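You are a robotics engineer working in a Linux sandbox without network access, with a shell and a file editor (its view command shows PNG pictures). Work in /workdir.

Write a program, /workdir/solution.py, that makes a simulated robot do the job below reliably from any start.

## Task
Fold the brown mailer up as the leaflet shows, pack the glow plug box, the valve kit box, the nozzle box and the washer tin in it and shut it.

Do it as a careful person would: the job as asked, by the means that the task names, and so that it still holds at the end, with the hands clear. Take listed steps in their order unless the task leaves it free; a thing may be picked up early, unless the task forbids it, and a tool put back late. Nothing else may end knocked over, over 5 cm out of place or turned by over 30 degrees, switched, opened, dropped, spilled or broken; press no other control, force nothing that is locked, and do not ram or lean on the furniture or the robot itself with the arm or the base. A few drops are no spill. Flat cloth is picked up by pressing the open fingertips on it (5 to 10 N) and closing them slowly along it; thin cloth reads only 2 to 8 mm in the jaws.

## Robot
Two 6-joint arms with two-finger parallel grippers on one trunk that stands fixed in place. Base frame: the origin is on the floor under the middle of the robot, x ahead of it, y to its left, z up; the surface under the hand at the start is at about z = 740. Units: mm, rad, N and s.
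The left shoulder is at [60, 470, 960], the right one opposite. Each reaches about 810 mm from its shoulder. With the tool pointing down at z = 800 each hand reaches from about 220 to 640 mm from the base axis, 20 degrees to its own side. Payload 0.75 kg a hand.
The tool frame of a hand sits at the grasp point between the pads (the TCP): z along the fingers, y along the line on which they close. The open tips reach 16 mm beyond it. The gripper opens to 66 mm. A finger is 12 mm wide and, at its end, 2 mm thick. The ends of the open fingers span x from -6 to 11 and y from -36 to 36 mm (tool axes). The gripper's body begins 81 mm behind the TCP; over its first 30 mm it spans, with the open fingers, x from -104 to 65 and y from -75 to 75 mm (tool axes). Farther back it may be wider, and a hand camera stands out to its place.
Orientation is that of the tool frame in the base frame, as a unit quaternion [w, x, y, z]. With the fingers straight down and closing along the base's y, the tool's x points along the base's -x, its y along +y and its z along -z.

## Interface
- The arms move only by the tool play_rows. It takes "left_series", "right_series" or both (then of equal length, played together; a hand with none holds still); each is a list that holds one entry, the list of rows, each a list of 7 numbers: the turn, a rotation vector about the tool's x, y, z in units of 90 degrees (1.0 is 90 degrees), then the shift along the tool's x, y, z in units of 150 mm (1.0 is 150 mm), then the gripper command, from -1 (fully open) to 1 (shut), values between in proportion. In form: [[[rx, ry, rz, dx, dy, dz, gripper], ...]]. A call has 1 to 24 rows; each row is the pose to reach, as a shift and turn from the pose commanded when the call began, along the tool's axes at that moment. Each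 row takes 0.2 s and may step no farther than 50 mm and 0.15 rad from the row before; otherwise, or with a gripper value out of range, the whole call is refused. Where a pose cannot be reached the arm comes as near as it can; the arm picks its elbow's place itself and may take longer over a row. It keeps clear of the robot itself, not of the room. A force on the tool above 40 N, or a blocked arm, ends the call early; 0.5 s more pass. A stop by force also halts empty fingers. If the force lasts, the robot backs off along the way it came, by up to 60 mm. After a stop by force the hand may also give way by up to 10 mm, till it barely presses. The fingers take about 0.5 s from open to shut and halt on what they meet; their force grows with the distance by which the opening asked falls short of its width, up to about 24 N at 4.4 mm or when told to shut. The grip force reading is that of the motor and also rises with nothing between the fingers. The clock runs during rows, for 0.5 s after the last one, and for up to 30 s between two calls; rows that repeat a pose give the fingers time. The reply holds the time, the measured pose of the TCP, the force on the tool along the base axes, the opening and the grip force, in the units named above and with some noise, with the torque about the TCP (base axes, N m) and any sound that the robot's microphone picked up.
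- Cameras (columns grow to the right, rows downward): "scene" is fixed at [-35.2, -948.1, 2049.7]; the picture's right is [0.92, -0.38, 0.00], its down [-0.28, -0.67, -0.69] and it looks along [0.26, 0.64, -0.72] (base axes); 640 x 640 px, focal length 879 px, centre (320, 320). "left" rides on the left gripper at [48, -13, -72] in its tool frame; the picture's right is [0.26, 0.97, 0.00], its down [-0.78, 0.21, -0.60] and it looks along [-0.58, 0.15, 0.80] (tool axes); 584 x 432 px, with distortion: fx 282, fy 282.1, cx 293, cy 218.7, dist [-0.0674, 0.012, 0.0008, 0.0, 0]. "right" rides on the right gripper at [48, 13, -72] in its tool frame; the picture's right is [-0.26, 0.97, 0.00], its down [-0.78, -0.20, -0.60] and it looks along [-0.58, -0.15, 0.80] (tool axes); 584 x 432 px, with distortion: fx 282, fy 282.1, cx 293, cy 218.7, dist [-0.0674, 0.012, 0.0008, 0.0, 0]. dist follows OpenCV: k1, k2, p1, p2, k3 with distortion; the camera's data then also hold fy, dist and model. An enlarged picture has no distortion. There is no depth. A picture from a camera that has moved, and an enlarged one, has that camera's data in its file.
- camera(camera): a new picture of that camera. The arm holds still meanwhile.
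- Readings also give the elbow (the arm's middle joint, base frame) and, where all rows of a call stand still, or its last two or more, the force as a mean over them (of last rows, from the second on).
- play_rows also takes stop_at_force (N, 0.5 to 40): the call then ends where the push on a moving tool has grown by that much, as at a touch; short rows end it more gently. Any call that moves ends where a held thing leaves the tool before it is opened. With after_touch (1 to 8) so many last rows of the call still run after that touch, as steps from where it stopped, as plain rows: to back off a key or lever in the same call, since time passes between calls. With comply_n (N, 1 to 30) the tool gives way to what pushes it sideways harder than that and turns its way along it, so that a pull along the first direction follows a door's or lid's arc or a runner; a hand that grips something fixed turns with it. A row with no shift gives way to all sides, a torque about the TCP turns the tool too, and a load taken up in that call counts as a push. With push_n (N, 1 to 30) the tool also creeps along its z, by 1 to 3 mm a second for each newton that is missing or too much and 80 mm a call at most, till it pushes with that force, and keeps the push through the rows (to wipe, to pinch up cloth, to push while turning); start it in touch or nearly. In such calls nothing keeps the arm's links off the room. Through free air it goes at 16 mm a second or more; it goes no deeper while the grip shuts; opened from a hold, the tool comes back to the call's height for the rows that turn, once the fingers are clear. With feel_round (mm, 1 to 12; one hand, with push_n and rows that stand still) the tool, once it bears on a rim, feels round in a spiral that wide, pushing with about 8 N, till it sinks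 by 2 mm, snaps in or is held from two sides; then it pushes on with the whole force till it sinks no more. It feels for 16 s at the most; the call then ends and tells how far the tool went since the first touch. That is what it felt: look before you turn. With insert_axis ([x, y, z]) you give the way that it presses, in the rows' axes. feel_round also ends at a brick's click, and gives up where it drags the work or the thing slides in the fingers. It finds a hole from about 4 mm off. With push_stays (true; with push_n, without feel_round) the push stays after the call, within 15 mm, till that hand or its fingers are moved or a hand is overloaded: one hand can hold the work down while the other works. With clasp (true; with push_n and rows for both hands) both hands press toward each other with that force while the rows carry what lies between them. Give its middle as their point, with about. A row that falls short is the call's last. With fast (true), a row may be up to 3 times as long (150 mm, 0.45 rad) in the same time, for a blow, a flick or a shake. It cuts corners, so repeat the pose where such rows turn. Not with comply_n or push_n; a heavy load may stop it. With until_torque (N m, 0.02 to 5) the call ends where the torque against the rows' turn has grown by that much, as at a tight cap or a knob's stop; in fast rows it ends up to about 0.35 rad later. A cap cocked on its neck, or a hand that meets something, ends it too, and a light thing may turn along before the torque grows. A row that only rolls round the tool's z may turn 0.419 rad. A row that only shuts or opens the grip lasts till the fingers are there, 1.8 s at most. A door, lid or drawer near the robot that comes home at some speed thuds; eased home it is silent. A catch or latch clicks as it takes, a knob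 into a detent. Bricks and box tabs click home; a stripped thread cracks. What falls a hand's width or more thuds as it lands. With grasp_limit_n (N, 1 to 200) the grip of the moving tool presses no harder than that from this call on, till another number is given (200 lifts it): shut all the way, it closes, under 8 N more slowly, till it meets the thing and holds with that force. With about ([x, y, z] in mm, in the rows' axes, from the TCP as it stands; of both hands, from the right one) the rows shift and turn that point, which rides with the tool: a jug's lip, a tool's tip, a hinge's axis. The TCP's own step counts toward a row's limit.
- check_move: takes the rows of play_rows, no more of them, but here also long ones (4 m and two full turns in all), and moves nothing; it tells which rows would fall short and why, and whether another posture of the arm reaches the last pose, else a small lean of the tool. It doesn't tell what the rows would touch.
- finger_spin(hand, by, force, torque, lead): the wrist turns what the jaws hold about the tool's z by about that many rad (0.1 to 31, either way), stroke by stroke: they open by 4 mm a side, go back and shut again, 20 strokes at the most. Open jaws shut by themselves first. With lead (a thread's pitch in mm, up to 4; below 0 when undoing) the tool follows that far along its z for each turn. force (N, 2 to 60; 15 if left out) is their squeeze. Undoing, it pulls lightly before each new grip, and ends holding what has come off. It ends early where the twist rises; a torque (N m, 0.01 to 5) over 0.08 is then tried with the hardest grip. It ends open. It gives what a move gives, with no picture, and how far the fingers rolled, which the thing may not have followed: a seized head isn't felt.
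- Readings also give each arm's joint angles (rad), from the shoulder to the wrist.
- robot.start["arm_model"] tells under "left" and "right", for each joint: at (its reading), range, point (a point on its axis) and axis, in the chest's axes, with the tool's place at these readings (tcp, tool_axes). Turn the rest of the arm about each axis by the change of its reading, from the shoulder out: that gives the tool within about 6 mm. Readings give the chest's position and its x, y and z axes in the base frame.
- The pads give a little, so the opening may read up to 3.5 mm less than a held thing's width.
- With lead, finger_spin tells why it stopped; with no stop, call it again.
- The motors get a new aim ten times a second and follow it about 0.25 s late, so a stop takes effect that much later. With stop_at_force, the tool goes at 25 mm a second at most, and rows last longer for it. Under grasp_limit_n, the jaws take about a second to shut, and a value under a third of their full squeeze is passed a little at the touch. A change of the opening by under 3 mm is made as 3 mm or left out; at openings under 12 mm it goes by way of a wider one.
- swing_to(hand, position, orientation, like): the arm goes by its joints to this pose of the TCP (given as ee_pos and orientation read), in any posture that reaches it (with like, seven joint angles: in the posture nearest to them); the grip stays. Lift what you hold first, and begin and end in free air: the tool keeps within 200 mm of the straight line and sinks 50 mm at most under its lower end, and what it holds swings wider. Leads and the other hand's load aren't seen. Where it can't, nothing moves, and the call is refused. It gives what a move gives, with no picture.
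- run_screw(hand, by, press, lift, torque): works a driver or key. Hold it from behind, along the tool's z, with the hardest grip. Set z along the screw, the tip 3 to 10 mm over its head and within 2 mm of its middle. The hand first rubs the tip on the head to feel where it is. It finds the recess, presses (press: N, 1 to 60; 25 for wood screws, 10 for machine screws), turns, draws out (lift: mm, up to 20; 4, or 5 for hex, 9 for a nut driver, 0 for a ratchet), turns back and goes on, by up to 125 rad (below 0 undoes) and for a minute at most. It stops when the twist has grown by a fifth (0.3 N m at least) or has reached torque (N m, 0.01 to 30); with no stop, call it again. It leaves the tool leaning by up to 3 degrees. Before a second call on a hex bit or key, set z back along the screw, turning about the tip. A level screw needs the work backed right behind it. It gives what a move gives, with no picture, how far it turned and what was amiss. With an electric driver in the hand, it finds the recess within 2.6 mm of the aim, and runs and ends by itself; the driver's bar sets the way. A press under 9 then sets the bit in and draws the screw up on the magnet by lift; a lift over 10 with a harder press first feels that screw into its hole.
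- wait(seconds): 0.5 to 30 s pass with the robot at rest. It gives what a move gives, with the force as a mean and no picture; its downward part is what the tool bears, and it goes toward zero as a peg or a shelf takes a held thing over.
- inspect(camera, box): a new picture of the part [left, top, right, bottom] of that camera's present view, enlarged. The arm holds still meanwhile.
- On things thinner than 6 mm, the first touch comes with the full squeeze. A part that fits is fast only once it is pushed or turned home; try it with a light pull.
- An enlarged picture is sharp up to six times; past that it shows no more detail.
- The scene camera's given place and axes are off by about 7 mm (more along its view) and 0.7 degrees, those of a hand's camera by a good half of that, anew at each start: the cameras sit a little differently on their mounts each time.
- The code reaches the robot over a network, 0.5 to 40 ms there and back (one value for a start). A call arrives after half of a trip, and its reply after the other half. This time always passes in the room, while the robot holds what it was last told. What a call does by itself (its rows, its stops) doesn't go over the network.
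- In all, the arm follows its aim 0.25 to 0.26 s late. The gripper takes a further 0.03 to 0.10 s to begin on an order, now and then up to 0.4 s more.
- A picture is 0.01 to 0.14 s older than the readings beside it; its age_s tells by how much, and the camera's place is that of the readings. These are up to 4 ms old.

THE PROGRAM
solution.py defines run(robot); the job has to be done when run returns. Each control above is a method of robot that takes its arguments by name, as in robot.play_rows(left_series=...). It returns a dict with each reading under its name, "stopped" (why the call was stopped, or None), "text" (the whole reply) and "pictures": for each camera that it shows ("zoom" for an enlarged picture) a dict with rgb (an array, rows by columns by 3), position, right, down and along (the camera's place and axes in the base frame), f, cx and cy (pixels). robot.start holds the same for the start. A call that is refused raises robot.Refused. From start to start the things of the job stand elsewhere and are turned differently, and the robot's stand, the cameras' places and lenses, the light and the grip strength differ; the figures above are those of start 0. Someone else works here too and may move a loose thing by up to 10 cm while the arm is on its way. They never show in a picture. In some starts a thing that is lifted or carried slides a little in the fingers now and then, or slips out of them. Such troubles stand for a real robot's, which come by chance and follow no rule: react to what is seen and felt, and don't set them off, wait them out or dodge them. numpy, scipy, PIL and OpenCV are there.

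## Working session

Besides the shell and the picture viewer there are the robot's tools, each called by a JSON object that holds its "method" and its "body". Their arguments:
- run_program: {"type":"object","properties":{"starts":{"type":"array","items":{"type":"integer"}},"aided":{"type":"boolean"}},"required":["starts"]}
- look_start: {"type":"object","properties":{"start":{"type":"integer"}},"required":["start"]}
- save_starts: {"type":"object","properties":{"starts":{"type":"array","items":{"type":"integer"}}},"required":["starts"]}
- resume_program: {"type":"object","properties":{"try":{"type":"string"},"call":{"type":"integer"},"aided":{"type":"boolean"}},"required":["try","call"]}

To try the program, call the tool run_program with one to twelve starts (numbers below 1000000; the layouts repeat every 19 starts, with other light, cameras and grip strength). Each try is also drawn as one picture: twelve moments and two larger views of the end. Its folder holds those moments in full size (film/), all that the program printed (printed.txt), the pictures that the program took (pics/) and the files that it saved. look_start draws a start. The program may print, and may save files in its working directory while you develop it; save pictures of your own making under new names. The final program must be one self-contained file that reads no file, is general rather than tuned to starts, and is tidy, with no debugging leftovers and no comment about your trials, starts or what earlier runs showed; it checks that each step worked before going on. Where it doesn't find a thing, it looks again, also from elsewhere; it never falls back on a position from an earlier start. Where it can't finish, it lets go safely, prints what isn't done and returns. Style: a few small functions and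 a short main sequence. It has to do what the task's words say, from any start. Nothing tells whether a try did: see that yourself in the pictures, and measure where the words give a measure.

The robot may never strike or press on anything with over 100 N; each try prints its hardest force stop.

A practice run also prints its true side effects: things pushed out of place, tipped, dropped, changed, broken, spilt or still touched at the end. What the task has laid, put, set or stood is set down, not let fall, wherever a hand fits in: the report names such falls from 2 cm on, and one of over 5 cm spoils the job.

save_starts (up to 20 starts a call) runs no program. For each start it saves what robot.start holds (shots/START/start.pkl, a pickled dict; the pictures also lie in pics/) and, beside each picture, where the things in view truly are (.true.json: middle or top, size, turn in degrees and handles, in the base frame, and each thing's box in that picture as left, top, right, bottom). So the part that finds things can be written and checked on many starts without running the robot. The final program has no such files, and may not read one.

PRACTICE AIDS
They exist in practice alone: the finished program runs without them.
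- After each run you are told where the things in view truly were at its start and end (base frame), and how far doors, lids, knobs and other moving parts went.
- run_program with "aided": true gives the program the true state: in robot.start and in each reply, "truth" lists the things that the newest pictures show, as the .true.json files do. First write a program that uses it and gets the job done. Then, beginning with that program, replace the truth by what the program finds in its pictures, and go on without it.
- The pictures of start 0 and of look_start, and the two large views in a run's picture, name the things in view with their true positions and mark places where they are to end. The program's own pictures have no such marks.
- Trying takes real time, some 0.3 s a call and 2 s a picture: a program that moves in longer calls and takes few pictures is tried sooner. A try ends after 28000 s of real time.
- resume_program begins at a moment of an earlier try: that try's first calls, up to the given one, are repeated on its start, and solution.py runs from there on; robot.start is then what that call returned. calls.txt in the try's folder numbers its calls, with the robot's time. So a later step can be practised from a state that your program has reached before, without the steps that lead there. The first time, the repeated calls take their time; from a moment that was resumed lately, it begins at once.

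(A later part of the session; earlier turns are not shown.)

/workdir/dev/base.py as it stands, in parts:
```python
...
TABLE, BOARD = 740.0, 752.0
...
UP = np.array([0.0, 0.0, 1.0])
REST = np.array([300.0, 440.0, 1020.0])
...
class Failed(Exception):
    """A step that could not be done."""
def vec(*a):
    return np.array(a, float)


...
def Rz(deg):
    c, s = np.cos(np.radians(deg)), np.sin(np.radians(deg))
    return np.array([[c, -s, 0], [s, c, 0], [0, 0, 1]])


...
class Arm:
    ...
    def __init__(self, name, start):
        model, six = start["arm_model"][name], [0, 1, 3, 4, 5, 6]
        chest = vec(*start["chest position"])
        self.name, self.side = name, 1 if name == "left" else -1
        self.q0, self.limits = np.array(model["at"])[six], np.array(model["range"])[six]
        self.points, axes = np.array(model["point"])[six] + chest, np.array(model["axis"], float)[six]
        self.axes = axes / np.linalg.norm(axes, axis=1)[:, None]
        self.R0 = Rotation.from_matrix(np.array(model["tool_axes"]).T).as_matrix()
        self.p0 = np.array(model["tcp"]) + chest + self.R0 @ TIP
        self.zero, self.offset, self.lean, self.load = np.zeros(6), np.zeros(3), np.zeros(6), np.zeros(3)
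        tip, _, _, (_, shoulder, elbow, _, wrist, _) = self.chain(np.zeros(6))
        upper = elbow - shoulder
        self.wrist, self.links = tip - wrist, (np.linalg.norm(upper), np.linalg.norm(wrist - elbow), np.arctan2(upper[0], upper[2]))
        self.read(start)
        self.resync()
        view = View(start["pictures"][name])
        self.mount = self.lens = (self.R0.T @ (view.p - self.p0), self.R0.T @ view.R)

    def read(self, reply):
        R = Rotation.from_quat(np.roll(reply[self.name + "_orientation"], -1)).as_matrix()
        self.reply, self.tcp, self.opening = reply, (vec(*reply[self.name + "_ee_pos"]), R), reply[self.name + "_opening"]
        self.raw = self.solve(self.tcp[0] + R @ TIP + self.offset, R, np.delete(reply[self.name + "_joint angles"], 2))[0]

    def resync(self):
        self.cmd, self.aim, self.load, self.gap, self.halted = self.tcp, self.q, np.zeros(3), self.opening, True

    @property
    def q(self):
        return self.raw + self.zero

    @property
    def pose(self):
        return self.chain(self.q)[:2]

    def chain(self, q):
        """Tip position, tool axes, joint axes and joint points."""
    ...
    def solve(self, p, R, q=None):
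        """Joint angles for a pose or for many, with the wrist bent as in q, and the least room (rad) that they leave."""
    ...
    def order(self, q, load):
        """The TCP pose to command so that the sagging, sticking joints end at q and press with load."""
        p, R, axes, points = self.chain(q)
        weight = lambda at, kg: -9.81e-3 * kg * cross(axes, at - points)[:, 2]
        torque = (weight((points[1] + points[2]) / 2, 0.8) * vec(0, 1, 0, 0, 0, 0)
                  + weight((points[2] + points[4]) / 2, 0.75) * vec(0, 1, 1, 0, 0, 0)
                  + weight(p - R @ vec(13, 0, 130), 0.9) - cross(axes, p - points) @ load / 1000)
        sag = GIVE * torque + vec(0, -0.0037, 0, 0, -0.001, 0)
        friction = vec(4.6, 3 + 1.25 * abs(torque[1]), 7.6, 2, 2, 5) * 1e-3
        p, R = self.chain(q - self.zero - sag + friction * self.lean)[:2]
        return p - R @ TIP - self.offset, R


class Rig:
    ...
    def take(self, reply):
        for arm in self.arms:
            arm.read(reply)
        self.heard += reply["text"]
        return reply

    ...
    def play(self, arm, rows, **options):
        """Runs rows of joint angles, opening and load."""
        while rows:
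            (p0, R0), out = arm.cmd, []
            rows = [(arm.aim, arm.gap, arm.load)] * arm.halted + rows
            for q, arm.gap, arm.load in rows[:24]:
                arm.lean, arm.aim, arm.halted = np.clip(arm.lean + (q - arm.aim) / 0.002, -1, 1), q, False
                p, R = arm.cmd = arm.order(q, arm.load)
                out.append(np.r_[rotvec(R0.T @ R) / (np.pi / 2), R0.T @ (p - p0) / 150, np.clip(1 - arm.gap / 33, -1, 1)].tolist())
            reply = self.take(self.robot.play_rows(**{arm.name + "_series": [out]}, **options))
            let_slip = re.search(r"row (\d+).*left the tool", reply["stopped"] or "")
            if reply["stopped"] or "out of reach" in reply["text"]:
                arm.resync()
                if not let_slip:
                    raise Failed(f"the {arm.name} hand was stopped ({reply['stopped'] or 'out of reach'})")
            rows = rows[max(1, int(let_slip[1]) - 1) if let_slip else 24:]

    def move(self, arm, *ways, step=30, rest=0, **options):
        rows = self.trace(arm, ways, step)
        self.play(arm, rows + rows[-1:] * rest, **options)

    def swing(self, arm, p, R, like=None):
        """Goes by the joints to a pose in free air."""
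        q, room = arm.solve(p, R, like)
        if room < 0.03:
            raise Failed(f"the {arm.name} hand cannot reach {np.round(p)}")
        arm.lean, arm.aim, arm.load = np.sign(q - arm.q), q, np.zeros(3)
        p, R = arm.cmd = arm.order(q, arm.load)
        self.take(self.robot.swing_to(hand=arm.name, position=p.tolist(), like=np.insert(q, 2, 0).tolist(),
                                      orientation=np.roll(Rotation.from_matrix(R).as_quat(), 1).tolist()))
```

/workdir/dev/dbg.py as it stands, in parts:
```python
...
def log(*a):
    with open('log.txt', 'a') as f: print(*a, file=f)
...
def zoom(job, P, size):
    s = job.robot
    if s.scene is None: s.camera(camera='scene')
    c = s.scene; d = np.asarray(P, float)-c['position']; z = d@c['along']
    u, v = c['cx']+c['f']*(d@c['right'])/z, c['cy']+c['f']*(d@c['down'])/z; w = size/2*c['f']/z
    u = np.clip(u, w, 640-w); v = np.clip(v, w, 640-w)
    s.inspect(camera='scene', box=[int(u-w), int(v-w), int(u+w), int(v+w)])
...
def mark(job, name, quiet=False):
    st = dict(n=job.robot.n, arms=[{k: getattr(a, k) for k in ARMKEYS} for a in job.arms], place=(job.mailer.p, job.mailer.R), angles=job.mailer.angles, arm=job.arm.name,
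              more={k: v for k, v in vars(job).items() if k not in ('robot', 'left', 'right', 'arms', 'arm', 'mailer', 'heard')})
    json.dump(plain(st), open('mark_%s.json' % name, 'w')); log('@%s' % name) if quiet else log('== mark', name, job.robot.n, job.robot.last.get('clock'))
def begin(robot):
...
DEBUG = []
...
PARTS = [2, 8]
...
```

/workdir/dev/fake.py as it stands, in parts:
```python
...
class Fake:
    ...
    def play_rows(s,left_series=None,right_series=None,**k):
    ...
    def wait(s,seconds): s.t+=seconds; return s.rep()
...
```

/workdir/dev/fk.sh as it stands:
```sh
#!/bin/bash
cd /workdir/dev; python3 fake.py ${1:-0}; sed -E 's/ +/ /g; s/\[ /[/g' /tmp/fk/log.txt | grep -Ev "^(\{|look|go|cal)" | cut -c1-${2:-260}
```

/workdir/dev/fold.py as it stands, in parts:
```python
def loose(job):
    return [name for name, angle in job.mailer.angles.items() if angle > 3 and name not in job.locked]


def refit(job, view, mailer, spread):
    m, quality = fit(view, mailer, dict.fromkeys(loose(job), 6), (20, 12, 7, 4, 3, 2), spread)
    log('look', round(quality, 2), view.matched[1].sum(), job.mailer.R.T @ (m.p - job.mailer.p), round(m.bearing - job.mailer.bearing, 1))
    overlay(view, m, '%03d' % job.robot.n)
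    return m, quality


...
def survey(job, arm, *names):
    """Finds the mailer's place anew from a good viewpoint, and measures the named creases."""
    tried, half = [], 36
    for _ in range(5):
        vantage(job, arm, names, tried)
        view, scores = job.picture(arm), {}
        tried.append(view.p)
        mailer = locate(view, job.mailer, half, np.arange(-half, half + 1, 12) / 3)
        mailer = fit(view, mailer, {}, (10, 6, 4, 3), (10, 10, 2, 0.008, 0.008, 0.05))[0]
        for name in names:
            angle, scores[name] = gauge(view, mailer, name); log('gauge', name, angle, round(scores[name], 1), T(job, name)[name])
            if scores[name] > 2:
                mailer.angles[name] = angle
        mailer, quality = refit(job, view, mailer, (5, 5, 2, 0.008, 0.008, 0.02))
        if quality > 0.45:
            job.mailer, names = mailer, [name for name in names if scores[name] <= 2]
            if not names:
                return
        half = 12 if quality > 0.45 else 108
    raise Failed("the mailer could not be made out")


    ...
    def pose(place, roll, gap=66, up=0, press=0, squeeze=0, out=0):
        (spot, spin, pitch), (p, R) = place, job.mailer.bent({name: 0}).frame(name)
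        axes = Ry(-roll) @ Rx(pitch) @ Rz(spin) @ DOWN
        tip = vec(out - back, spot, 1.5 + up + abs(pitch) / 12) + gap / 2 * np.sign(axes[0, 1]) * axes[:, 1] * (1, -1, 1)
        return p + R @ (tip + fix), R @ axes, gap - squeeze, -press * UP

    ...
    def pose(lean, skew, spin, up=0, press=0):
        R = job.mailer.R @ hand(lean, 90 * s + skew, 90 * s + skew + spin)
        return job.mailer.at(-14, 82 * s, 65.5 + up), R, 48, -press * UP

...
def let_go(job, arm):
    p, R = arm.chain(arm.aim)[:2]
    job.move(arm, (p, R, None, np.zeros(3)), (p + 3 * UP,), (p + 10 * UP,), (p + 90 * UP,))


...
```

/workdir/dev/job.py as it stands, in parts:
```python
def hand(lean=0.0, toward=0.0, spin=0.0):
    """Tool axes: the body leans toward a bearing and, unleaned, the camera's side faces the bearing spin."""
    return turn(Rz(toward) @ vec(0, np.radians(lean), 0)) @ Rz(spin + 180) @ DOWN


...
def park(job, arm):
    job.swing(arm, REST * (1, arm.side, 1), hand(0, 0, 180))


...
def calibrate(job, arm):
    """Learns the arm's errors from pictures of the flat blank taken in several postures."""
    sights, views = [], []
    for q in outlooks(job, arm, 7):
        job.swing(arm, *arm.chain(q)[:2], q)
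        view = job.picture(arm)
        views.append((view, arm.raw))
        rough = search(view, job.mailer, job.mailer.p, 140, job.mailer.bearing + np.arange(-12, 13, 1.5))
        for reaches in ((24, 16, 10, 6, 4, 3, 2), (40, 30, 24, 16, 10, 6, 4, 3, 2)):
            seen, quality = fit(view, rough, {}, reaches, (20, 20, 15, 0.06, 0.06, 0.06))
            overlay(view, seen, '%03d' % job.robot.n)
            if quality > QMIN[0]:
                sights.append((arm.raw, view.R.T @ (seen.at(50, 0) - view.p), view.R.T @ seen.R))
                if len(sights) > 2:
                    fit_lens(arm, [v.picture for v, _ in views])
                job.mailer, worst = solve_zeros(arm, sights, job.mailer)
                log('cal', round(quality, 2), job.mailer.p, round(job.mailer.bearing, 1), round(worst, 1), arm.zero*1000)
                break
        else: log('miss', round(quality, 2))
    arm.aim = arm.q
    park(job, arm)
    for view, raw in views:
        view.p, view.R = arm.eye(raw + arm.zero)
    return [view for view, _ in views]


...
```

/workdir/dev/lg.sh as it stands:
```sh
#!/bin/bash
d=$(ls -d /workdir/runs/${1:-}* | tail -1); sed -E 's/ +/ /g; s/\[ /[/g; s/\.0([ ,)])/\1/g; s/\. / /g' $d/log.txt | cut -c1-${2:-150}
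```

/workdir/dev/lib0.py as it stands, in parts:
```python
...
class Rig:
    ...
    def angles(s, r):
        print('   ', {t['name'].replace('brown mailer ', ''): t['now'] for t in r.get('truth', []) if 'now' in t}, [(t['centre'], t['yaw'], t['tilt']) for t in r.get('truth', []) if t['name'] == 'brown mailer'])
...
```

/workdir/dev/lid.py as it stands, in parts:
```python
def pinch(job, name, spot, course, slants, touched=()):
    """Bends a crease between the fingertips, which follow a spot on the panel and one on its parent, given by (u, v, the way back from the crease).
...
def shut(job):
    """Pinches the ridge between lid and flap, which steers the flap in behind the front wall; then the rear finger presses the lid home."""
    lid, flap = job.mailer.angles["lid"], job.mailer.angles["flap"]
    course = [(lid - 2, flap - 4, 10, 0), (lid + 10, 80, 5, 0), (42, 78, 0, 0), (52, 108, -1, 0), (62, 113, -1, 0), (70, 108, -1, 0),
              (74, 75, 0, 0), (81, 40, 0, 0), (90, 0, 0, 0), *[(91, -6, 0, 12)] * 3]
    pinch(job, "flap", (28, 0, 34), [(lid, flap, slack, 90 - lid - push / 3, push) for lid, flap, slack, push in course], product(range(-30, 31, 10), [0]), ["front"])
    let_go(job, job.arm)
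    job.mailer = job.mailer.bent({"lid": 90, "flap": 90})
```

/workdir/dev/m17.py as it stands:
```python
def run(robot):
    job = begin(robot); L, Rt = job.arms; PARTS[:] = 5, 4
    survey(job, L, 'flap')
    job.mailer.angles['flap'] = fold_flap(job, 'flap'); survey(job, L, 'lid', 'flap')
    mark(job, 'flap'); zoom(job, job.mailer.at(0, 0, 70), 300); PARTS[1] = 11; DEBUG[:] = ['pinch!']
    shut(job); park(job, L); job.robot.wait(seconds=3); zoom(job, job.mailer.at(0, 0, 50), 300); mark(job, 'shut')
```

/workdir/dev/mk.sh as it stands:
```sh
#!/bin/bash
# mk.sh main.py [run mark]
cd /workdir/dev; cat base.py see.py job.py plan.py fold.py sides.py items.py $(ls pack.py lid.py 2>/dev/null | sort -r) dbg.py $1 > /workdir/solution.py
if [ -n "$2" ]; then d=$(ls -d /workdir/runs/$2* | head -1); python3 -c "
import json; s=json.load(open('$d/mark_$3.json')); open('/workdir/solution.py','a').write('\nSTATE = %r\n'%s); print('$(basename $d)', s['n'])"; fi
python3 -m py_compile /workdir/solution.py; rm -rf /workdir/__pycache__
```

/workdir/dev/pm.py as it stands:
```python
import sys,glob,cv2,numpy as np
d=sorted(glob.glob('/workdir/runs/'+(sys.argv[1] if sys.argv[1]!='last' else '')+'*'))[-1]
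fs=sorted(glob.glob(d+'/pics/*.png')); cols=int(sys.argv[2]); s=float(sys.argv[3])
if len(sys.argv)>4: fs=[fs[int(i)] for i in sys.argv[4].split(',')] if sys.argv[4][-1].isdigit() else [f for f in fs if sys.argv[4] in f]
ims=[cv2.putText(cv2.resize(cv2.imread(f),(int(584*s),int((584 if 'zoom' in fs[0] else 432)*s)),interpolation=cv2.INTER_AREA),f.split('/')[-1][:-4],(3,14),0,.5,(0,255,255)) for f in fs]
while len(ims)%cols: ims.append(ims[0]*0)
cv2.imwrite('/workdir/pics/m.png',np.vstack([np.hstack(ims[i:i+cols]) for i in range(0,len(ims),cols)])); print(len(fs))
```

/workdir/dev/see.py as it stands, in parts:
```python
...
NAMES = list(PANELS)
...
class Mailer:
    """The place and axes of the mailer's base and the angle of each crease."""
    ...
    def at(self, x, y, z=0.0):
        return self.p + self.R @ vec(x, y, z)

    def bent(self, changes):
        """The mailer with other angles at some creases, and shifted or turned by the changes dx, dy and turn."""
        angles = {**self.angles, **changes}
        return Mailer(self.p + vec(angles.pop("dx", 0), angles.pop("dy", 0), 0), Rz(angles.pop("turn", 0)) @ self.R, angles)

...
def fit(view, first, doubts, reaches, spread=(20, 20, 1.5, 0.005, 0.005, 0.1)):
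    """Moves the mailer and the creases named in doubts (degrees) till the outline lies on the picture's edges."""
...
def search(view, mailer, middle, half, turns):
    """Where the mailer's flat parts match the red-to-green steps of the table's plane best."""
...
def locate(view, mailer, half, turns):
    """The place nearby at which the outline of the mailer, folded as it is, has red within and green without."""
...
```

```bash
cd /workdir/dev; python3 - <<'E'
import re
def sub(f,a,b):
    s=open(f).read(); assert a in s,(f,a); open(f,'w').write(s.replace(a,b))
sub('base.py','''        self.cmd, self.aim, self.load, self.gap, self.halted = self.tcp, self.q, np.zeros(3), self.opening, True
''','''        """After a stop the commanded pose is the one from which the arm has sagged to where it is."""
        self.aim, self.load, self.gap, self.lean = self.q, np.zeros(3), self.opening, None
        self.cmd = self.order(self.aim, self.load)
''')
sub('base.py','''        p, R = self.chain(q - self.zero - sag + friction * self.lean)[:2]''','''        if self.lean is None:
            self.lean = np.clip(sag / friction, -1, 1)
        p, R = self.chain(q - self.zero - sag + friction * self.lean)[:2]''')
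sub('base.py','''            rows = [(arm.aim, arm.gap, arm.load)] * arm.halted + rows
''','')
sub('base.py','arm.lean, arm.aim, arm.halted = np.clip(arm.lean + (q - arm.aim) / 0.002, -1, 1), q, False','arm.lean, arm.aim = np.clip(arm.lean + (q - arm.aim) / 0.002, -1, 1), q')
sub('base.py','rows = rows[max(1, int(let_slip[1]) - 1) if let_slip else 24:]','rows = rows[max(0, int(let_slip[1]) - 2) if let_slip else 24:]')
sub('fold.py','''    return [name for name, angle in job.mailer.angles.items() if angle > 3 and name not in job.locked]''','''    angles = job.mailer.angles
    return [name for name in NAMES if angles["back" if name == "lid" else name] > 3 and name not in job.locked]''')
sub('fold.py','m, quality = fit(view, mailer, dict','m, quality = fit(view, mailer.levelled(), dict')
sub('fold.py','mailer = locate(view, job.mailer, half','mailer = locate(view, job.mailer.levelled(), half')
sub('see.py','''    def bent(self, changes):''','''    def levelled(self):
        return Mailer(vec(*self.p[:2], TABLE), Rz(self.bearing), self.angles)

    def bent(self, changes):''')
s=open('lid.py').read(); i=s.index('    course = [(lid - 2, flap - 4'); j=s.index('    let_go(job, job.arm)')
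s=s[:i]+'''    course = [(lid - 2, flap - 8, 10, 70, 0), (lid + 8, 65, 6, 70, 0), (lid + 10, 95, 3, 68, 0), (lid + 12, 120, -2, 68, 0), (35, 120, -3, 68, 0), (55, 120, -3, 64, 0),
              (70, 115, -3, 55, 0), (75, 75, 0, 0, 0), (82, 40, 0, 0, 0), (90, 0, 0, 0, 0), *[(91, -6, 0, -5, 12)] * 3]
    pinch(job, "flap", (33, 0, 34), course, product(range(-30, 31, 10), [0]), ["front"])
'''+s[j:]
open('lid.py','w').write(s)
open('m17.py','w').write('''def run(robot):
    job = begin(robot); L, Rt = job.arms; PARTS[:] = 5, 4
    job.mailer = Mailer(vec(397, 209, TABLE), Rz(23), job.mailer.angles)
    survey(job, L, 'flap'); log(job.mailer.angles)
    mark(job, 'flap'); PARTS[1] = 12; DEBUG[:] = ['pinch!']
    shut(job); park(job, L); job.robot.wait(seconds=3); zoom(job, job.mailer.at(0, 0, 50), 300); mark(job, 'shut')
''')
E
./mk.sh m17.py 080 679; ./fk.sh 0 200
```

```text
080_start0 679
ok 0 19 calls 15 pics 36 s
@679
gauge flap 42.0 35.3 None
== mark flap 682 6.6000000000000005
choose 0.17 [0, 0, 1]
@682
pinch 13.7 tips [46.2 0.1 166.7] [8.3 0. 174.7] err [0. 0. 0.1] F [-0.9 -0.3 1. ] T [-0.1 -0.3 -0.1] op 38.74925108367935 0.1
pinch 15.0 tips [42.8 0.1 147.6] [3.5 0. 156. ] err [0. 0. 0.1] F [-0.9 -0.3 1. ] T [-0.1 -0.3 -0.1] op 40.215012406866265 0.1
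pinch 16.3 tips [37.4 0. 136. ] [6.7 -0. 141.4] err [0. 0. 0.1] F [-0.9 -0.3 1. ] T [-0.1 -0.3 -0.1] op 31.249973209780265 0.1
pinch 18.4 tips [8. -0. 123.2] [-21.5 -0.1 116.4] err [0. -0. 0.1] F [-0.9 -0.3 1. ] T [-0.1 -0.3 -0.1] op 30.249973209780265 0.1
pinch 19.7 tips [-9. -0.1 102.2] [-36.4 -0.1 87.1] err [0. -0.1 0. ] F [-0.9 -0.3 1. ] T [-0.1 -0.3 -0.1] op 31.30022534286457 0.1
pinch 21.0 tips [-14.6 -0.1 83.5] [-43.3 -0.1 62.5] err [0. -0.1 0. ] F [-0.9 -0.3 1. ] T [-0.1 -0.3 -0.1] op 35.538477759585554 0.1
pinch 22.3 tips [-14.2 -0.1 79.4] [-65.2 -0.1 58.9] err [0. -0.1 0. ] F [-0.9 -0.3 1. ] T [-0.1 -0.3 -0.1] op 54.98432815440412 0.1
pinch 23.6 tips [-16.1 -0. 71. ] [-78.7 -0.1 58. ] err [0. -0. 0.] F [-0.9 -0.3 1. ] T [-0.1 -0.3 -0.1] op 63.98638011258291 0.1
pinch 24.9 tips [-18. -0. 61.1] [-84. -0.1 61.1] err [0. -0. 0.1] F [-0.9 -0.3 1. ] T [-0.1 -0.3 -0.1] op 66.0 0.1
pinch 26.2 tips [-17.7 -0. 59.9] [-83.7 -0.1 62.2] err [0. -0. 0.1] F [-0.9 -0.3 1. ] T [-0.1 -0.3 -0.1] op 66.0 0.1
pinch 27.5 tips [-17.7 -0. 59.9] [-83.7 -0.1 62.2] err [0. -0. 0.1] F [-0.9 -0.3 1. ] T [-0.1 -0.3 -0.1] op 66.0 0.1
pinch 28.8 tips [-17.7 -0. 59.9] [-83.7 -0.1 62.2] err [0. -0. 0.1] F [-0.9 -0.3 1. ] T [-0.1 -0.3 -0.1] op 66.0 0.1
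== mark shut 714 35.7
```

{"method": "resume_program", "body": {"try": "080_start0", "call": 679, "aided": true}}

```text
start 0: the program ran to its end; ended at 1504 s after 38 calls; force stops 0; side effects: none; picture: runs/083_start0/film.png
truly, at the start (base frame, mm): brown mailer middle [368.0, 226.0, 741.0], turned -86.0 degrees; glow plug box middle [544.0, -130.0, 762.0], turned -83.0 degrees; brown mailer inside top [372.0, 227.0, 743.0], turned -86.0 degrees; valve kit box middle [478.0, -105.0, 761.0], turned -83.0 degrees; nozzle box middle [362.0, -106.0, 762.0], turned -89.0 degrees; washer tin middle [418.0, -182.0, 761.0], turned -86.0 degrees; spares board middle [452.0, -137.0, 746.0], turned -86.0 degrees; blue cloth middle [396.0, -345.0, 758.0], its own corners [[513.0, -305.0, 751.0], [476.0, -386.0, 741.0], [299.0, -335.0, 741.0], [396.0, -254.0, 748.0]], 26% lying open; brown mailer right front ear middle [294.0, 108.0, 741.0], turned to -0.0 degrees (shut 90.0, open 0.0); brown mailer right outer wall middle [376.0, 104.0, 741.0], turned to -0.0 degrees (shut 90.0, open 0.0); brown mailer right wall top middle [378.0, 72.0, 741.0], turned to 0.0 degrees (shut 90.0, open 0.0); brown mailer front wall middle [285.0, 221.0, 741.0], turned to 0.0 degrees (shut 90.0, open 0.0); brown mailer right inner wall middle [380.0, 40.0, 741.0], turned to 0.0 degrees (shut 90.0, open 0.0); brown mailer right back ear middle [456.0, 118.0, 741.0], turned to 0.0 degrees (shut 90.0, open 0.0); brown mailer back wall middle [451.0, 232.0, 741.0], turned to -0.0 degrees (shut 90.0, open 0.0); brown mailer left front ear middle [279.0, 335.0, 741.0], turned to -0.0 degrees (shut 90.0, open 0.0)
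truly, at the end (base frame, mm): brown mailer middle [398.0, 204.0, 741.0], turned -65.0 degrees; glow plug box middle [426.0, 218.0, 753.0], turned 115.0 degrees; valve kit box middle [354.0, 250.0, 752.0], turned 24.0 degrees; nozzle box middle [402.0, 140.0, 753.0], turned 25.0 degrees; washer tin middle [388.0, 198.0, 752.0], turned -147.0 degrees; brown mailer left wall top middle [361.0, 286.0, 799.0], turned to 93.6 degrees (shut 90.0, open 0.0); blue cloth middle [396.0, -345.0, 758.0], its own corners [[513.0, -305.0, 751.0], [476.0, -386.0, 741.0], [299.0, -335.0, 741.0], [396.0, -254.0, 748.0]], 26% lying open; orange t-shirt middle [367.0, 603.0, 783.0], its own corners (two of the hem, then the upper outer ends) [[249.0, 595.0, 749.0], [405.0, 622.0, 745.0], [277.0, 481.0, 756.0], [284.0, 678.0, 749.0]], the middle of its top edge [500.0, 541.0, 746.0], 14% lying open; brown mailer left outer wall middle [359.0, 289.0, 771.0], turned to 89.5 degrees (shut 90.0, open 0.0); brown mailer left inner wall middle [362.0, 283.0, 771.0], turned to 85.6 degrees (shut 90.0, open 0.0); brown mailer tuck flap middle [357.0, 185.0, 857.0], turned to 75.0 degrees (shut 90.0, open 0.0); brown mailer lid middle [411.0, 210.0, 835.0], turned to 45.7 degrees (shut 90.0, open 0.0); laundry tray middle [375.0, 596.0, 762.0], turned -86.0 degrees; brown mailer back wall middle [447.0, 226.0, 771.0], turned to 91.2 degrees (shut 90.0, open 0.0); brown mailer front wall middle [349.0, 182.0, 770.0], turned to 90.1 degrees (shut 90.0, open 0.0); brown mailer right lid wing middle [431.0, 131.0, 820.0], turned to 95.0 degrees (shut 90.0, open 0.0)
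truly, parts that move: brown mailer right front ear turns from 90 (shut) to 0 (open) degrees: -0 at the start, -0 to 89.5 on the way, 89.5 at the end; brown mailer right outer wall turns from 90 (shut) to 0 (open) degrees: -0 at the start, -0 to 89.6 on the way, 89.6 at the end; brown mailer right wall top turns from 90 (shut) to 0 (open) degrees: 0 at the start, 0 to 80.9 on the way, 80.9 at the end; brown mailer front wall turns from 90 (shut) to 0 (open) degrees: 0 at the start, 0 to 90.3 on the way, 90.1 at the end; brown mailer right inner wall turns from 90 (shut) to 0 (open) degrees: 0 at the start, 0 to 98.3 on the way, 98.3 at the end; brown mailer right back ear turns from 90 (shut) to 0 (open) degrees: 0 at the start, 0 to 0 on the way, 0 at the end; brown mailer back wall turns from 90 (shut) to 0 (open) degrees: -0 at the start, -0 to 91.3 on the way, 91.2 at the end; brown mailer left front ear turns from 90 (shut) to 0 (open) degrees: -0 at the start, -0 to -0 on the way, -0 at the end
```

```bash
cd /workdir/dev; ./lg.sh "" 150; python3 pm.py last 3 0.8 -11,-10,-9,-8,-7,-1
```

```text
 #680 TF=34 RLW=95 RWT=81 LWT=94 FW=90 RIW=98 LIW=86 ROW=90 BW=91 x=409 y=211 z=741 yaw=24 nox=411 noy=148 noz=753 vax=366 vay=256 vaz=752 glx=438 gly
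@681
go [0.2 -0 ] 0.2 26
 #682 LOW=90
 #684 LLW=94
gauge flap 42 19.5 33.6
look 0.67 334 [1.3 -2.4 2.2] 0.9
{'base': 0, 'front': 90, 'back': 90, 'lid': np.float64(3.508562752375711), 'flap': np.float64(34.94872117118047), 'front earL': 89.65859379588098, 'ba
== mark flap 684 None
choose 0.01 [0, 0, 1]
@684
go [0 0.] 0 14
look 0.89 110 [-1.9 1.1 -1.9] -0.7
 #688 TF=52 L=11
pinch 1479.8 tips [40.9 0.8 171.7] [2.9 0.7 177.4] err [1.4 0.8 5.8] F [6.4 -6 3.5] T [1.1 1.9 -0.9] op 38.4 0.7
 #690 TF=83 L=13
pinch 1481.1 tips [36.9 0.6 151.4] [-4.4 0.7 157.4] err [-1.4 0.6 4.7] F [-0.1 0.6 7.2] T [2.4 1.5 -0.2] op 41.8 1.4
 #692 TF=114
pinch 1482.5 tips [33.9 0.3 138.7] [2.6 0.1 142.3] err [1 0.2 4 ] F [2.3 -0.5 8.9] T [1.3 0.5 -0.9] op 31.5 5.3
 TXT 694 1484.1 ['stopped in row 1 (left hand): the held thing left the tool; the commanded pose is now the measured one'] stopped in row 1 (left hand
 #694 TF=122 x=405 nox=408 vax=362 glx=434 wax=396
 #695 TF=130 L=19 x=398 y=203 nox=400 noy=139 vax=354 vay=249 glx=426 gly=217 wax=388 way=198
pinch 1485.9 tips [13.2 -2.5 134 ] [-15.5 -2.9 126.8] err [5.6 -2.6 10.7] F [4.5 -4.1 4.3] T [2.1 0.7 -0.5] op 29.6 2.6
 #697 TF=136 L=43
pinch 1487.3 tips [-8.1 -3.7 110 ] [-34.2 -3.9 95.3] err [1.5 -3.8 8.1] F [-2.4 0.2 8.2] T [2.2 -0.3 0.3] op 30 3.0
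 #699 TF=133 L=59
pinch 1488.6 tips [-14.5 -5.1 91.6] [-41.9 -5.5 71.1] err [0.7 -5.2 8.4] F [-1.2 -1 7.3] T [0.2 -0.1 0.7] op 34.2 2.9
 #701 TF=105 x=401 nox=403 vax=357 glx=429 wax=391
pinch 1489.9 tips [-10.1 -5.5 89 ] [-60.8 -6 67.4] err [4.3 -5.7 9.1] F [-2.1 2.7 0.8] T [0.8 -2 1.3] op 55.1 1.2
 #703 TF=78 L=70
pinch 1491.4 tips [-13.2 -6.1 78.9] [-74.7 -6.3 65 ] err [3.5 -6.2 7.5] F [-1.9 5.5 3.8] T [1 -1 0.4] op 63.1 0.6
 #705 L=78
pinch 1492.7 tips [-14.6 -6.2 71.3] [-80.3 -6 70.2] err [3.5 -6 9.7] F [-5.2 8 8.7] T [0.9 -2.9 1.1] op 65.7 0.0
pinch 1494 tips [-14.5 -6.1 71.1] [-80 -5.9 72.1] err [3.5 -6 10.6] F [-4.9 6.8 14.7] T [2.2 -5.1 2.3] op 65.5 0.2
pinch 1495.4 tips [-14.5 -6.1 71.1] [-80 -5.7 72.2] err [3.5 -5.8 10.6] F [-4 6.2 15.3] T [1.5 -5.3 2.1] op 65.5 0.0
pinch 1496.7 tips [-14.5 -6.1 71 ] [-80 -5.7 72.1] err [3.5 -5.8 10.5] F [-4.1 6.4 15.3] T [2.4 -5.1 1.7] op 65.5 0.1
 #713 TF=75 L=46 x=398 vax=354 glx=426 wax=388
== mark shut 717 None
6
```

```bash
cd /workdir/dev; cat > e13.py <<'E'
def run(robot):
    job = begin(robot); L = job.left
    def say(tag):
        log(tag, 'tcp', L.tcp[0], 'cmd', L.cmd[0], 'err', L.pose[0] - L.chain(L.aim)[0], 'dq', (L.q - L.aim) * 1000)
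    L.resync(); say('stop'); keep = L.lean; L.lean = np.zeros(6); log('antisag', L.order(L.q, np.zeros(3))[0] - L.tcp[0]); L.lean = keep
    g = 1 - L.opening / 33
    log(job.robot.check_move(left_series=[[[0, 0, 0, 0, 0, 0, g], [0, 0, 0, 0, 0, 9, g]]])['text'])
    job.take(job.robot.play_rows(left_series=[[[0, 0, 0, 0, 0, 0, -1]] * 4])); say('still'); L.gap = 66
    p, R = L.pose
    for k in range(2):
        job.move(L, (p + 90 * UP, R), rest=2); say('up')
        job.move(L, (p + 60 * UP, R), rest=2); say('down')
    job.take(job.robot.wait(seconds=3)); say('wait')
    job.move(L, (p + 190 * UP, R), rest=2, fast=True); say('far up')
    job.move(L, (p + 60 * UP, R), rest=2); say('down')
    job.swing(L, p + 90 * UP, R); say('swing')
    job.move(L, (p + 60 * UP, R), rest=2); say('down')
    job.move(L, (p + 90 * UP, R), rest=2); say('up')
E
./mk.sh e13.py 083 684; tail -28 ../runs/083_start0/calls.txt | head -6 | cut -c1-200
```

```text
083_start0 684
690 1481.1 s play_rows
691 1481.1 s camera
692 1482.5 s play_rows
693 1482.5 s camera
694 1484.1 s play_rows
695 1485.9 s play_rows
```

{"method": "resume_program", "body": {"try": "083_start0", "call": 694, "aided": true}}

```text
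start 0: the program ran to its end; ended at 1502 s after 14 calls; force stops 0; side effects: none; picture: runs/084_start0/film.png
truly, at the start (base frame, mm): brown mailer middle [368.0, 226.0, 741.0], turned -86.0 degrees; glow plug box middle [544.0, -130.0, 762.0], turned -83.0 degrees; brown mailer inside top [372.0, 227.0, 743.0], turned -86.0 degrees; valve kit box middle [478.0, -105.0, 761.0], turned -83.0 degrees; nozzle box middle [362.0, -106.0, 762.0], turned -89.0 degrees; washer tin middle [418.0, -182.0, 761.0], turned -86.0 degrees; spares board middle [452.0, -137.0, 746.0], turned -86.0 degrees; blue cloth middle [396.0, -345.0, 758.0], its own corners [[513.0, -305.0, 751.0], [476.0, -386.0, 741.0], [299.0, -335.0, 741.0], [396.0, -254.0, 748.0]], 26% lying open; brown mailer right front ear middle [294.0, 108.0, 741.0], turned to -0.0 degrees (shut 90.0, open 0.0); brown mailer right outer wall middle [376.0, 104.0, 741.0], turned to -0.0 degrees (shut 90.0, open 0.0); brown mailer right wall top middle [378.0, 72.0, 741.0], turned to 0.0 degrees (shut 90.0, open 0.0); brown mailer front wall middle [285.0, 221.0, 741.0], turned to 0.0 degrees (shut 90.0, open 0.0); brown mailer right inner wall middle [380.0, 40.0, 741.0], turned to 0.0 degrees (shut 90.0, open 0.0); brown mailer right back ear middle [456.0, 118.0, 741.0], turned to 0.0 degrees (shut 90.0, open 0.0); brown mailer back wall middle [451.0, 232.0, 741.0], turned to -0.0 degrees (shut 90.0, open 0.0); brown mailer left front ear middle [279.0, 335.0, 741.0], turned to -0.0 degrees (shut 90.0, open 0.0)
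truly, at the end (base frame, mm): brown mailer middle [405.0, 209.0, 741.0], turned -66.0 degrees; glow plug box middle [434.0, 223.0, 753.0], turned 115.0 degrees; brown mailer inside top [409.0, 211.0, 743.0], turned -66.0 degrees; valve kit box middle [362.0, 255.0, 752.0], turned 24.0 degrees; nozzle box middle [408.0, 146.0, 753.0], turned 24.0 degrees; washer tin middle [396.0, 204.0, 752.0], turned -147.0 degrees; brown mailer tuck flap middle [428.0, 219.0, 914.0], turned to 65.9 degrees (shut 90.0, open 0.0); brown mailer lid middle [452.0, 229.0, 852.0], turned to 1.1 degrees (shut 90.0, open 0.0); brown mailer right lid wing middle [465.0, 148.0, 852.0], turned to 95.0 degrees (shut 90.0, open 0.0); brown mailer left lid wing middle [400.0, 295.0, 852.0], turned to 94.4 degrees (shut 90.0, open 0.0); brown mailer right wall top middle [442.0, 126.0, 800.0], turned to 80.9 degrees (shut 90.0, open 0.0); brown mailer left wall top middle [369.0, 292.0, 799.0], turned to 93.6 degrees (shut 90.0, open 0.0); brown mailer back wall middle [454.0, 231.0, 771.0], turned to 91.1 degrees (shut 90.0, open 0.0); brown mailer front wall middle [356.0, 187.0, 770.0], turned to 90.3 degrees (shut 90.0, open 0.0); brown mailer right outer wall middle [443.0, 123.0, 771.0], turned to 89.6 degrees (shut 90.0, open 0.0); brown mailer left inner wall middle [370.0, 288.0, 771.0], turned to 85.6 degrees (shut 90.0, open 0.0)
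truly, parts that move: brown mailer right front ear turns from 90 (shut) to 0 (open) degrees: -0 at the start, -0 to 89.5 on the way, 89.5 at the end; brown mailer right outer wall turns from 90 (shut) to 0 (open) degrees: -0 at the start, -0 to 89.6 on the way, 89.6 at the end; brown mailer right wall top turns from 90 (shut) to 0 (open) degrees: 0 at the start, 0 to 80.9 on the way, 80.9 at the end; brown mailer front wall turns from 90 (shut) to 0 (open) degrees: 0 at the start, 0 to 90.3 on the way, 90.3 at the end; brown mailer right inner wall turns from 90 (shut) to 0 (open) degrees: 0 at the start, 0 to 98.3 on the way, 98.3 at the end; brown mailer right back ear turns from 90 (shut) to 0 (open) degrees: 0 at the start, 0 to 0 on the way, 0 at the end; brown mailer back wall turns from 90 (shut) to 0 (open) degrees: -0 at the start, -0 to 91.3 on the way, 91.1 at the end; brown mailer left front ear turns from 90 (shut) to 0 (open) degrees: -0 at the start, -0 to -0 on the way, -0 at the end
```

```bash
cd /workdir/dev; ./lg.sh "" 250 | grep -v '^ #'
```

```text
stop tcp [423.1 209.1 893.3] cmd [424.3 208.3 897.6] err [0 0 0.] dq [0 0 0 0 0 0.]
antisag [3.5 -2.7 11.7]
 TXT 687 None ['left hand would fall short: row 2 (row 2: joint 2 at its end (1 is at the shoulder); short by 1001 mm and 0 rad; no clear posture reaches the last pose from here)'] None
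left hand would fall short: row 2 (row 2: joint 2 at its end (1 is at the shoulder); short by 1001 mm and 0 rad; no clear posture reaches the last pose from here)
still tcp [423.5 208.7 893.3] cmd [424.3 208.3 897.6] err [0.5 -0.4 -0.1] dq [0.3 -0.7 1.2 -0.2 -4.5 0.3]
up tcp [425.7 208.5 991.7] cmd [426 207.2 1002.6] err [2.5 -0.5 8.2] dq [-0.8 -8.6 -15.2 -3.1 6.8 2 ]
down tcp [425.7 207.6 960.2] cmd [424.5 208 957.8] err [2.5 -1.4 6.7] dq [-0.2 -8.2 -10.8 -0.9 1.9 -3.7]
up tcp [423.8 208.8 988.8] cmd [426 207.2 1002.6] err [0.6 -0.2 5.3] dq [0 -13.1 1.2 -0.8 -5 -6.8]
down tcp [424.5 208.5 959.6] cmd [424.5 208 957.8] err [1.3 -0.5 6.1] dq [-0.3 -12.7 -2 -1 -2.4 -1.2]
wait tcp [424.5 208.6 959.5] cmd [424.5 208 957.8] err [1.3 -0.4 6 ] dq [-0.4 -12.8 -1.5 -1 -2.8 -1.4]
far up tcp [423.2 209.8 1089.1] cmd [424.2 208.1 1092.4] err [0.2 0.8 5.6] dq [-0.8 -13.6 0.9 -2 -6.3 -1 ]
down tcp [426.3 207.8 958.9] cmd [424.4 208 957.8] err [3.1 -1.2 5.3] dq [-0.3 -7.2 -7.8 -3.2 -4 -0.7]
swing tcp [423.5 208.1 983.6] cmd [424.4 205 1002.7] err [0.1 -0.9 0.3] dq [-0.4 0.8 -2.2 4.1 0.2 -6.5]
down tcp [422.4 208.4 953.4] cmd [423 206 957.8] err [-1 -0.5 0.1] dq [1.4 -2.8 3.9 1.9 -2.4 -0.6]
up tcp [424 207.3 986.3] cmd [424.5 205.1 1002.7] err [0.6 -1.6 3 ] dq [1.4 1 -11.6 1.7 7.4 -1.2]
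```

```bash
cd /workdir/dev; python3 - <<'E'
def sub(f,a,b):
    s=open(f).read(); assert a in s,(f,a); open(f,'w').write(s.replace(a,b))
s=open('base.py').read()
i=s.index('    def resync(self):'); j=s.index('    @property\n    def q(self)')
s=s[:i]+'''    def resync(self):
        self.aim, self.load, self.gap, self.lean = self.q, np.zeros(3), self.opening, np.zeros(6)
        self.cmd = self.order(self.aim, self.load)

'''+s[j:]
s=s.replace('''        if self.lean is None:
            self.lean = np.clip(sag / friction, -1, 1)
''','')
s=s.replace('self.zero, self.offset, self.lean, self.load = np.zeros(6), np.zeros(3), np.zeros(6), np.zeros(3)','self.zero, self.offset = np.zeros(6), np.zeros(3)')
i=s.index('            let_slip = re.search'); j=s.index('    def move(self')
s=s[:i]+'''            let_slip = re.search(r"row (\\d+).*left the tool", reply["stopped"] or "")
            if let_slip:
                self.swing(arm, rows[int(let_slip[1]) - 1][0])
            elif reply["stopped"] or "out of reach" in reply["text"]:
                arm.resync()
                raise Failed(f"the {arm.name} hand was stopped ({reply['stopped'] or 'out of reach'})")
            rows = rows[int(let_slip[1]) - 1 if let_slip else 24:]

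'''+s[j:]
i=s.index('    def swing(self'); j=s.index('        arm.lean, arm.aim, arm.load = np.sign')
s=s[:i]+'''    def swing(self, arm, q):
        """Goes straight to joint angles. Unlike rows, this sets the commanded pose outright."""
'''+s[j:]
open('base.py','w').write(s)
sub('job.py','job.swing(arm, REST * (1, arm.side, 1), hand(0, 0, 180))','job.swing(arm, arm.solve(REST * (1, arm.side, 1), hand(0, 0, 180))[0])')
sub('job.py','job.swing(arm, *arm.chain(q)[:2], q)','job.swing(arm, q)')
E
grep -n "swing(" *.py | grep -v -E '^(e|a|t|m|old)[0-9_]' ; ./mk.sh m17.py 080 679; ./fk.sh 0 200 | head -1
```

```text
base.py:172:                self.swing(arm, rows[int(let_slip[1]) - 1][0])
base.py:182:    def swing(self, arm, q):
job.py:29:    job.swing(arm, arm.solve(REST * (1, arm.side, 1), hand(0, 0, 180))[0])
job.py:81:        job.swing(arm, q)
lib0.py:58:    def swing(s, h, p, R, **kw):
080_start0 679
ok 0 19 calls 15 pics 36 s
```

{"method": "resume_program", "body": {"try": "080_start0", "call": 679, "aided": true}}

```text
start 0: the program ran to its end; ended at 1503 s after 37 calls; force stops 0; side effects: none; picture: runs/085_start0/film.png
truly, at the start (base frame, mm): brown mailer middle [368.0, 226.0, 741.0], turned -86.0 degrees; glow plug box middle [544.0, -130.0, 762.0], turned -83.0 degrees; brown mailer inside top [372.0, 227.0, 743.0], turned -86.0 degrees; valve kit box middle [478.0, -105.0, 761.0], turned -83.0 degrees; nozzle box middle [362.0, -106.0, 762.0], turned -89.0 degrees; washer tin middle [418.0, -182.0, 761.0], turned -86.0 degrees; spares board middle [452.0, -137.0, 746.0], turned -86.0 degrees; blue cloth middle [396.0, -345.0, 758.0], its own corners [[513.0, -305.0, 751.0], [476.0, -386.0, 741.0], [299.0, -335.0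, 741.0], [396.0, -254.0, 748.0]], 26% lying open; brown mailer right front ear middle [294.0, 108.0, 741.0], turned to -0.0 degrees (shut 90.0, open 0.0); brown mailer right outer wall middle [376.0, 104.0, 741.0], turned to -0.0 degrees (shut 90.0, open 0.0); brown mailer right wall top middle [378.0, 72.0, 741.0], turned to 0.0 degrees (shut 90.0, open 0.0); brown mailer front wall middle [285.0, 221.0, 741.0], turned to 0.0 degrees (shut 90.0, open 0.0); brown mailer right inner wall middle [380.0, 40.0, 741.0], turned to 0.0 degrees (shut 90.0, open 0.0); brown mailer right back ear middle [456.0, 118.0, 741.0], turned to 0.0 degrees (shut 90.0, open 0.0); brown mailer back wall middle [451.0, 232.0, 741.0], turned to -0.0 degrees (shut 90.0, open 0.0); brown mailer left front ear middle [279.0, 335.0, 741.0], turned to -0.0 degrees (shut 90.0, open 0.0)
truly, at the end (base frame, mm): brown mailer middle [413.0, 213.0, 741.0], turned -66.0 degrees; nozzle box middle [417.0, 147.0, 753.0], turned 25.0 degrees; brown mailer left wall top middle [376.0, 295.0, 799.0], turned to 93.6 degrees (shut 90.0, open 0.0); brown mailer left lid wing middle [377.0, 285.0, 786.0], turned to 94.4 degrees (shut 90.0, open 0.0); orange t-shirt middle [367.0, 603.0, 783.0], its own corners (two of the hem, then the upper outer ends) [[249.0, 595.0, 749.0], [405.0, 622.0, 745.0], [277.0, 481.0, 756.0], [284.0, 678.0, 749.0]], the middle of its top edge [500.0, 541.0, 746.0], 14% lying open; blue cloth middle [396.0, -345.0, 758.0], its own corners [[513.0, -305.0, 751.0], [476.0, -386.0, 741.0], [299.0, -335.0, 741.0], [396.0, -254.0, 748.0]], 26% lying open; brown mailer left outer wall middle [374.0, 298.0, 771.0], turned to 89.5 degrees (shut 90.0, open 0.0); brown mailer left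 inner wall middle [377.0, 291.0, 771.0], turned to 85.6 degrees (shut 90.0, open 0.0); laundry tray middle [375.0, 596.0, 762.0], turned -86.0 degrees; brown mailer lid middle [414.0, 213.0, 807.0], turned to 80.5 degrees (shut 90.0, open 0.0); brown mailer tuck flap middle [367.0, 192.0, 789.0], turned to 97.7 degrees (shut 90.0, open 0.0); brown mailer back wall middle [462.0, 235.0, 771.0], turned to 91.0 degrees (shut 90.0, open 0.0); brown mailer front wall middle [364.0, 190.0, 770.0], turned to 89.6 degrees (shut 90.0, open 0.0); brown mailer right lid wing middle [444.0, 139.0, 786.0], turned to 95.0 degrees (shut 90.0, open 0.0); brown mailer right wall top middle [450.0, 131.0, 800.0], turned to 80.9 degrees (shut 90.0, open 0.0); brown mailer right inner wall middle [448.0, 134.0, 772.0], turned to 98.3 degrees (shut 90.0, open 0.0)
truly, parts that move: brown mailer right front ear turns from 90 (shut) to 0 (open) degrees: -0 at the start, -0 to 89.5 on the way, 89.5 at the end; brown mailer right outer wall turns from 90 (shut) to 0 (open) degrees: -0 at the start, -0 to 89.6 on the way, 89.6 at the end; brown mailer right wall top turns from 90 (shut) to 0 (open) degrees: 0 at the start, 0 to 80.9 on the way, 80.9 at the end; brown mailer front wall turns from 90 (shut) to 0 (open) degrees: 0 at the start, 0 to 90.3 on the way, 89.6 at the end; brown mailer right inner wall turns from 90 (shut) to 0 (open) degrees: 0 at the start, 0 to 98.3 on the way, 98.3 at the end; brown mailer right back ear turns from 90 (shut) to 0 (open) degrees: 0 at the start, 0 to 0 on the way, 0 at the end; brown mailer back wall turns from 90 (shut) to 0 (open) degrees: -0 at the start, -0 to 91.3 on the way, 91 at the end; brown mailer left front ear turns from 90 (shut) to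 0 (open) degrees: -0 at the start, -0 to -0 on the way, -0 at the end
```

```bash
cd /workdir/dev; ./lg.sh "" 110 | tail -32; python3 pm.py last 3 0.8 -7,-5,-1
```

```text
 #684 LLW=94 LBE=90
gauge flap 39 21.5 33.6
look 0.7 347 [1.3 -2.3 2 ] 0.8
{'base': 0, 'front': 90, 'back': 90, 'lid': np.float64(3.582749826686846), 'flap': np.float64(34.4146870763025
== mark flap 684 None
choose 0.02 [0, 0, 1]
@684
go [0 0.] 0 14
look 0.87 109 [-1.7 1.1 -1.7] -0.6
 #688 TF=53 L=11
pinch 1480.3 tips [41.3 0.8 171.4] [2.4 0.7 176.9] err [1.5 0.7 5.4] F [6.7 -6.9 3.1] T [1 1.9 -0.6] op 39.3 0
 #690 TF=84
pinch 1481.7 tips [36.3 0.8 152 ] [-3 0.7 157.9] err [-0.9 0.7 5.3] F [0.1 0.6 7.2] T [1.8 2.4 0 ] op 39.7 1.4
 #692 TF=122 L=14
pinch 1483.4 tips [32.5 0.1 139.6] [7.1 0 142.2] err [2.6 0.1 4.5] F [1.5 0.4 4.8] T [0 -0.2 -1 ] op 25.5 3.1
 #693 TF=118
 #694 TF=120 L=30 vax=363
pinch 1485 tips [9.7 0.2 128.3] [-19.4 -0.1 121.6] err [1.9 0.1 5.2] F [3.5 -4.7 0.4] T [-0.1 1 -0.6] op 29.8 
 #696 TF=118 L=54
pinch 1486.3 tips [-11.7 -1.4 105.6] [-38.1 -1.5 90.9] err [-2.2 -1.4 3.6] F [-0.6 -0.1 7.1] T [1.5 0.4 0.6] o
 #698 TF=104 L=70 x=415 nox=418 vax=371 glx=443 wax=405
pinch 1487.6 tips [-16.4 -1.6 85.9] [-44 -1.7 65.7] err [-1.3 -1.6 2.9] F [-1.5 -1.1 5.1] T [0.5 0.6 -0.6] op 
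pinch 1489 tips [-9.2 -1.2 84.9] [-60.8 -1.6 63.4] err [4.7 -1.4 5 ] F [0.1 1.3 -0.8] T [0.7 -1.4 1.3] op 55.9
 #702 TF=100 L=77
pinch 1490.3 tips [-12.4 -1.7 74.5] [-75.4 -2.2 60.8] err [3.5 -1.9 3.2] F [-1.6 6.6 3 ] T [-0.9 -1.4 -0 ] op 
 #704 L=80
pinch 1491.7 tips [-14.3 -1.7 70.5] [-78.1 -2.1 69.5] err [4.8 -1.9 8.9] F [-3.4 9.7 13.2] T [2.1 -4.7 1.8] op
 #705 RFE=90
pinch 1493 tips [-14.1 -1.9 70.1] [-77.7 -2.1 71.1] err [4.8 -2 9.6] F [-5.2 9.8 20.7] T [3.1 -6.8 2.7] op 63.
pinch 1494.4 tips [-14 -1.9 70.1] [-77.6 -2.2 71.1] err [4.9 -2 9.6] F [-4.6 9.6 20.6] T [3.1 -6.7 2.6] op 63.
pinch 1495.7 tips [-13.9 -1.9 70.1] [-77.5 -2.2 71.1] err [5 -2.1 9.6] F [-4.2 9 20.8] T [2.9 -6.9 2.3] op 63.
== mark shut 716 None
3
```

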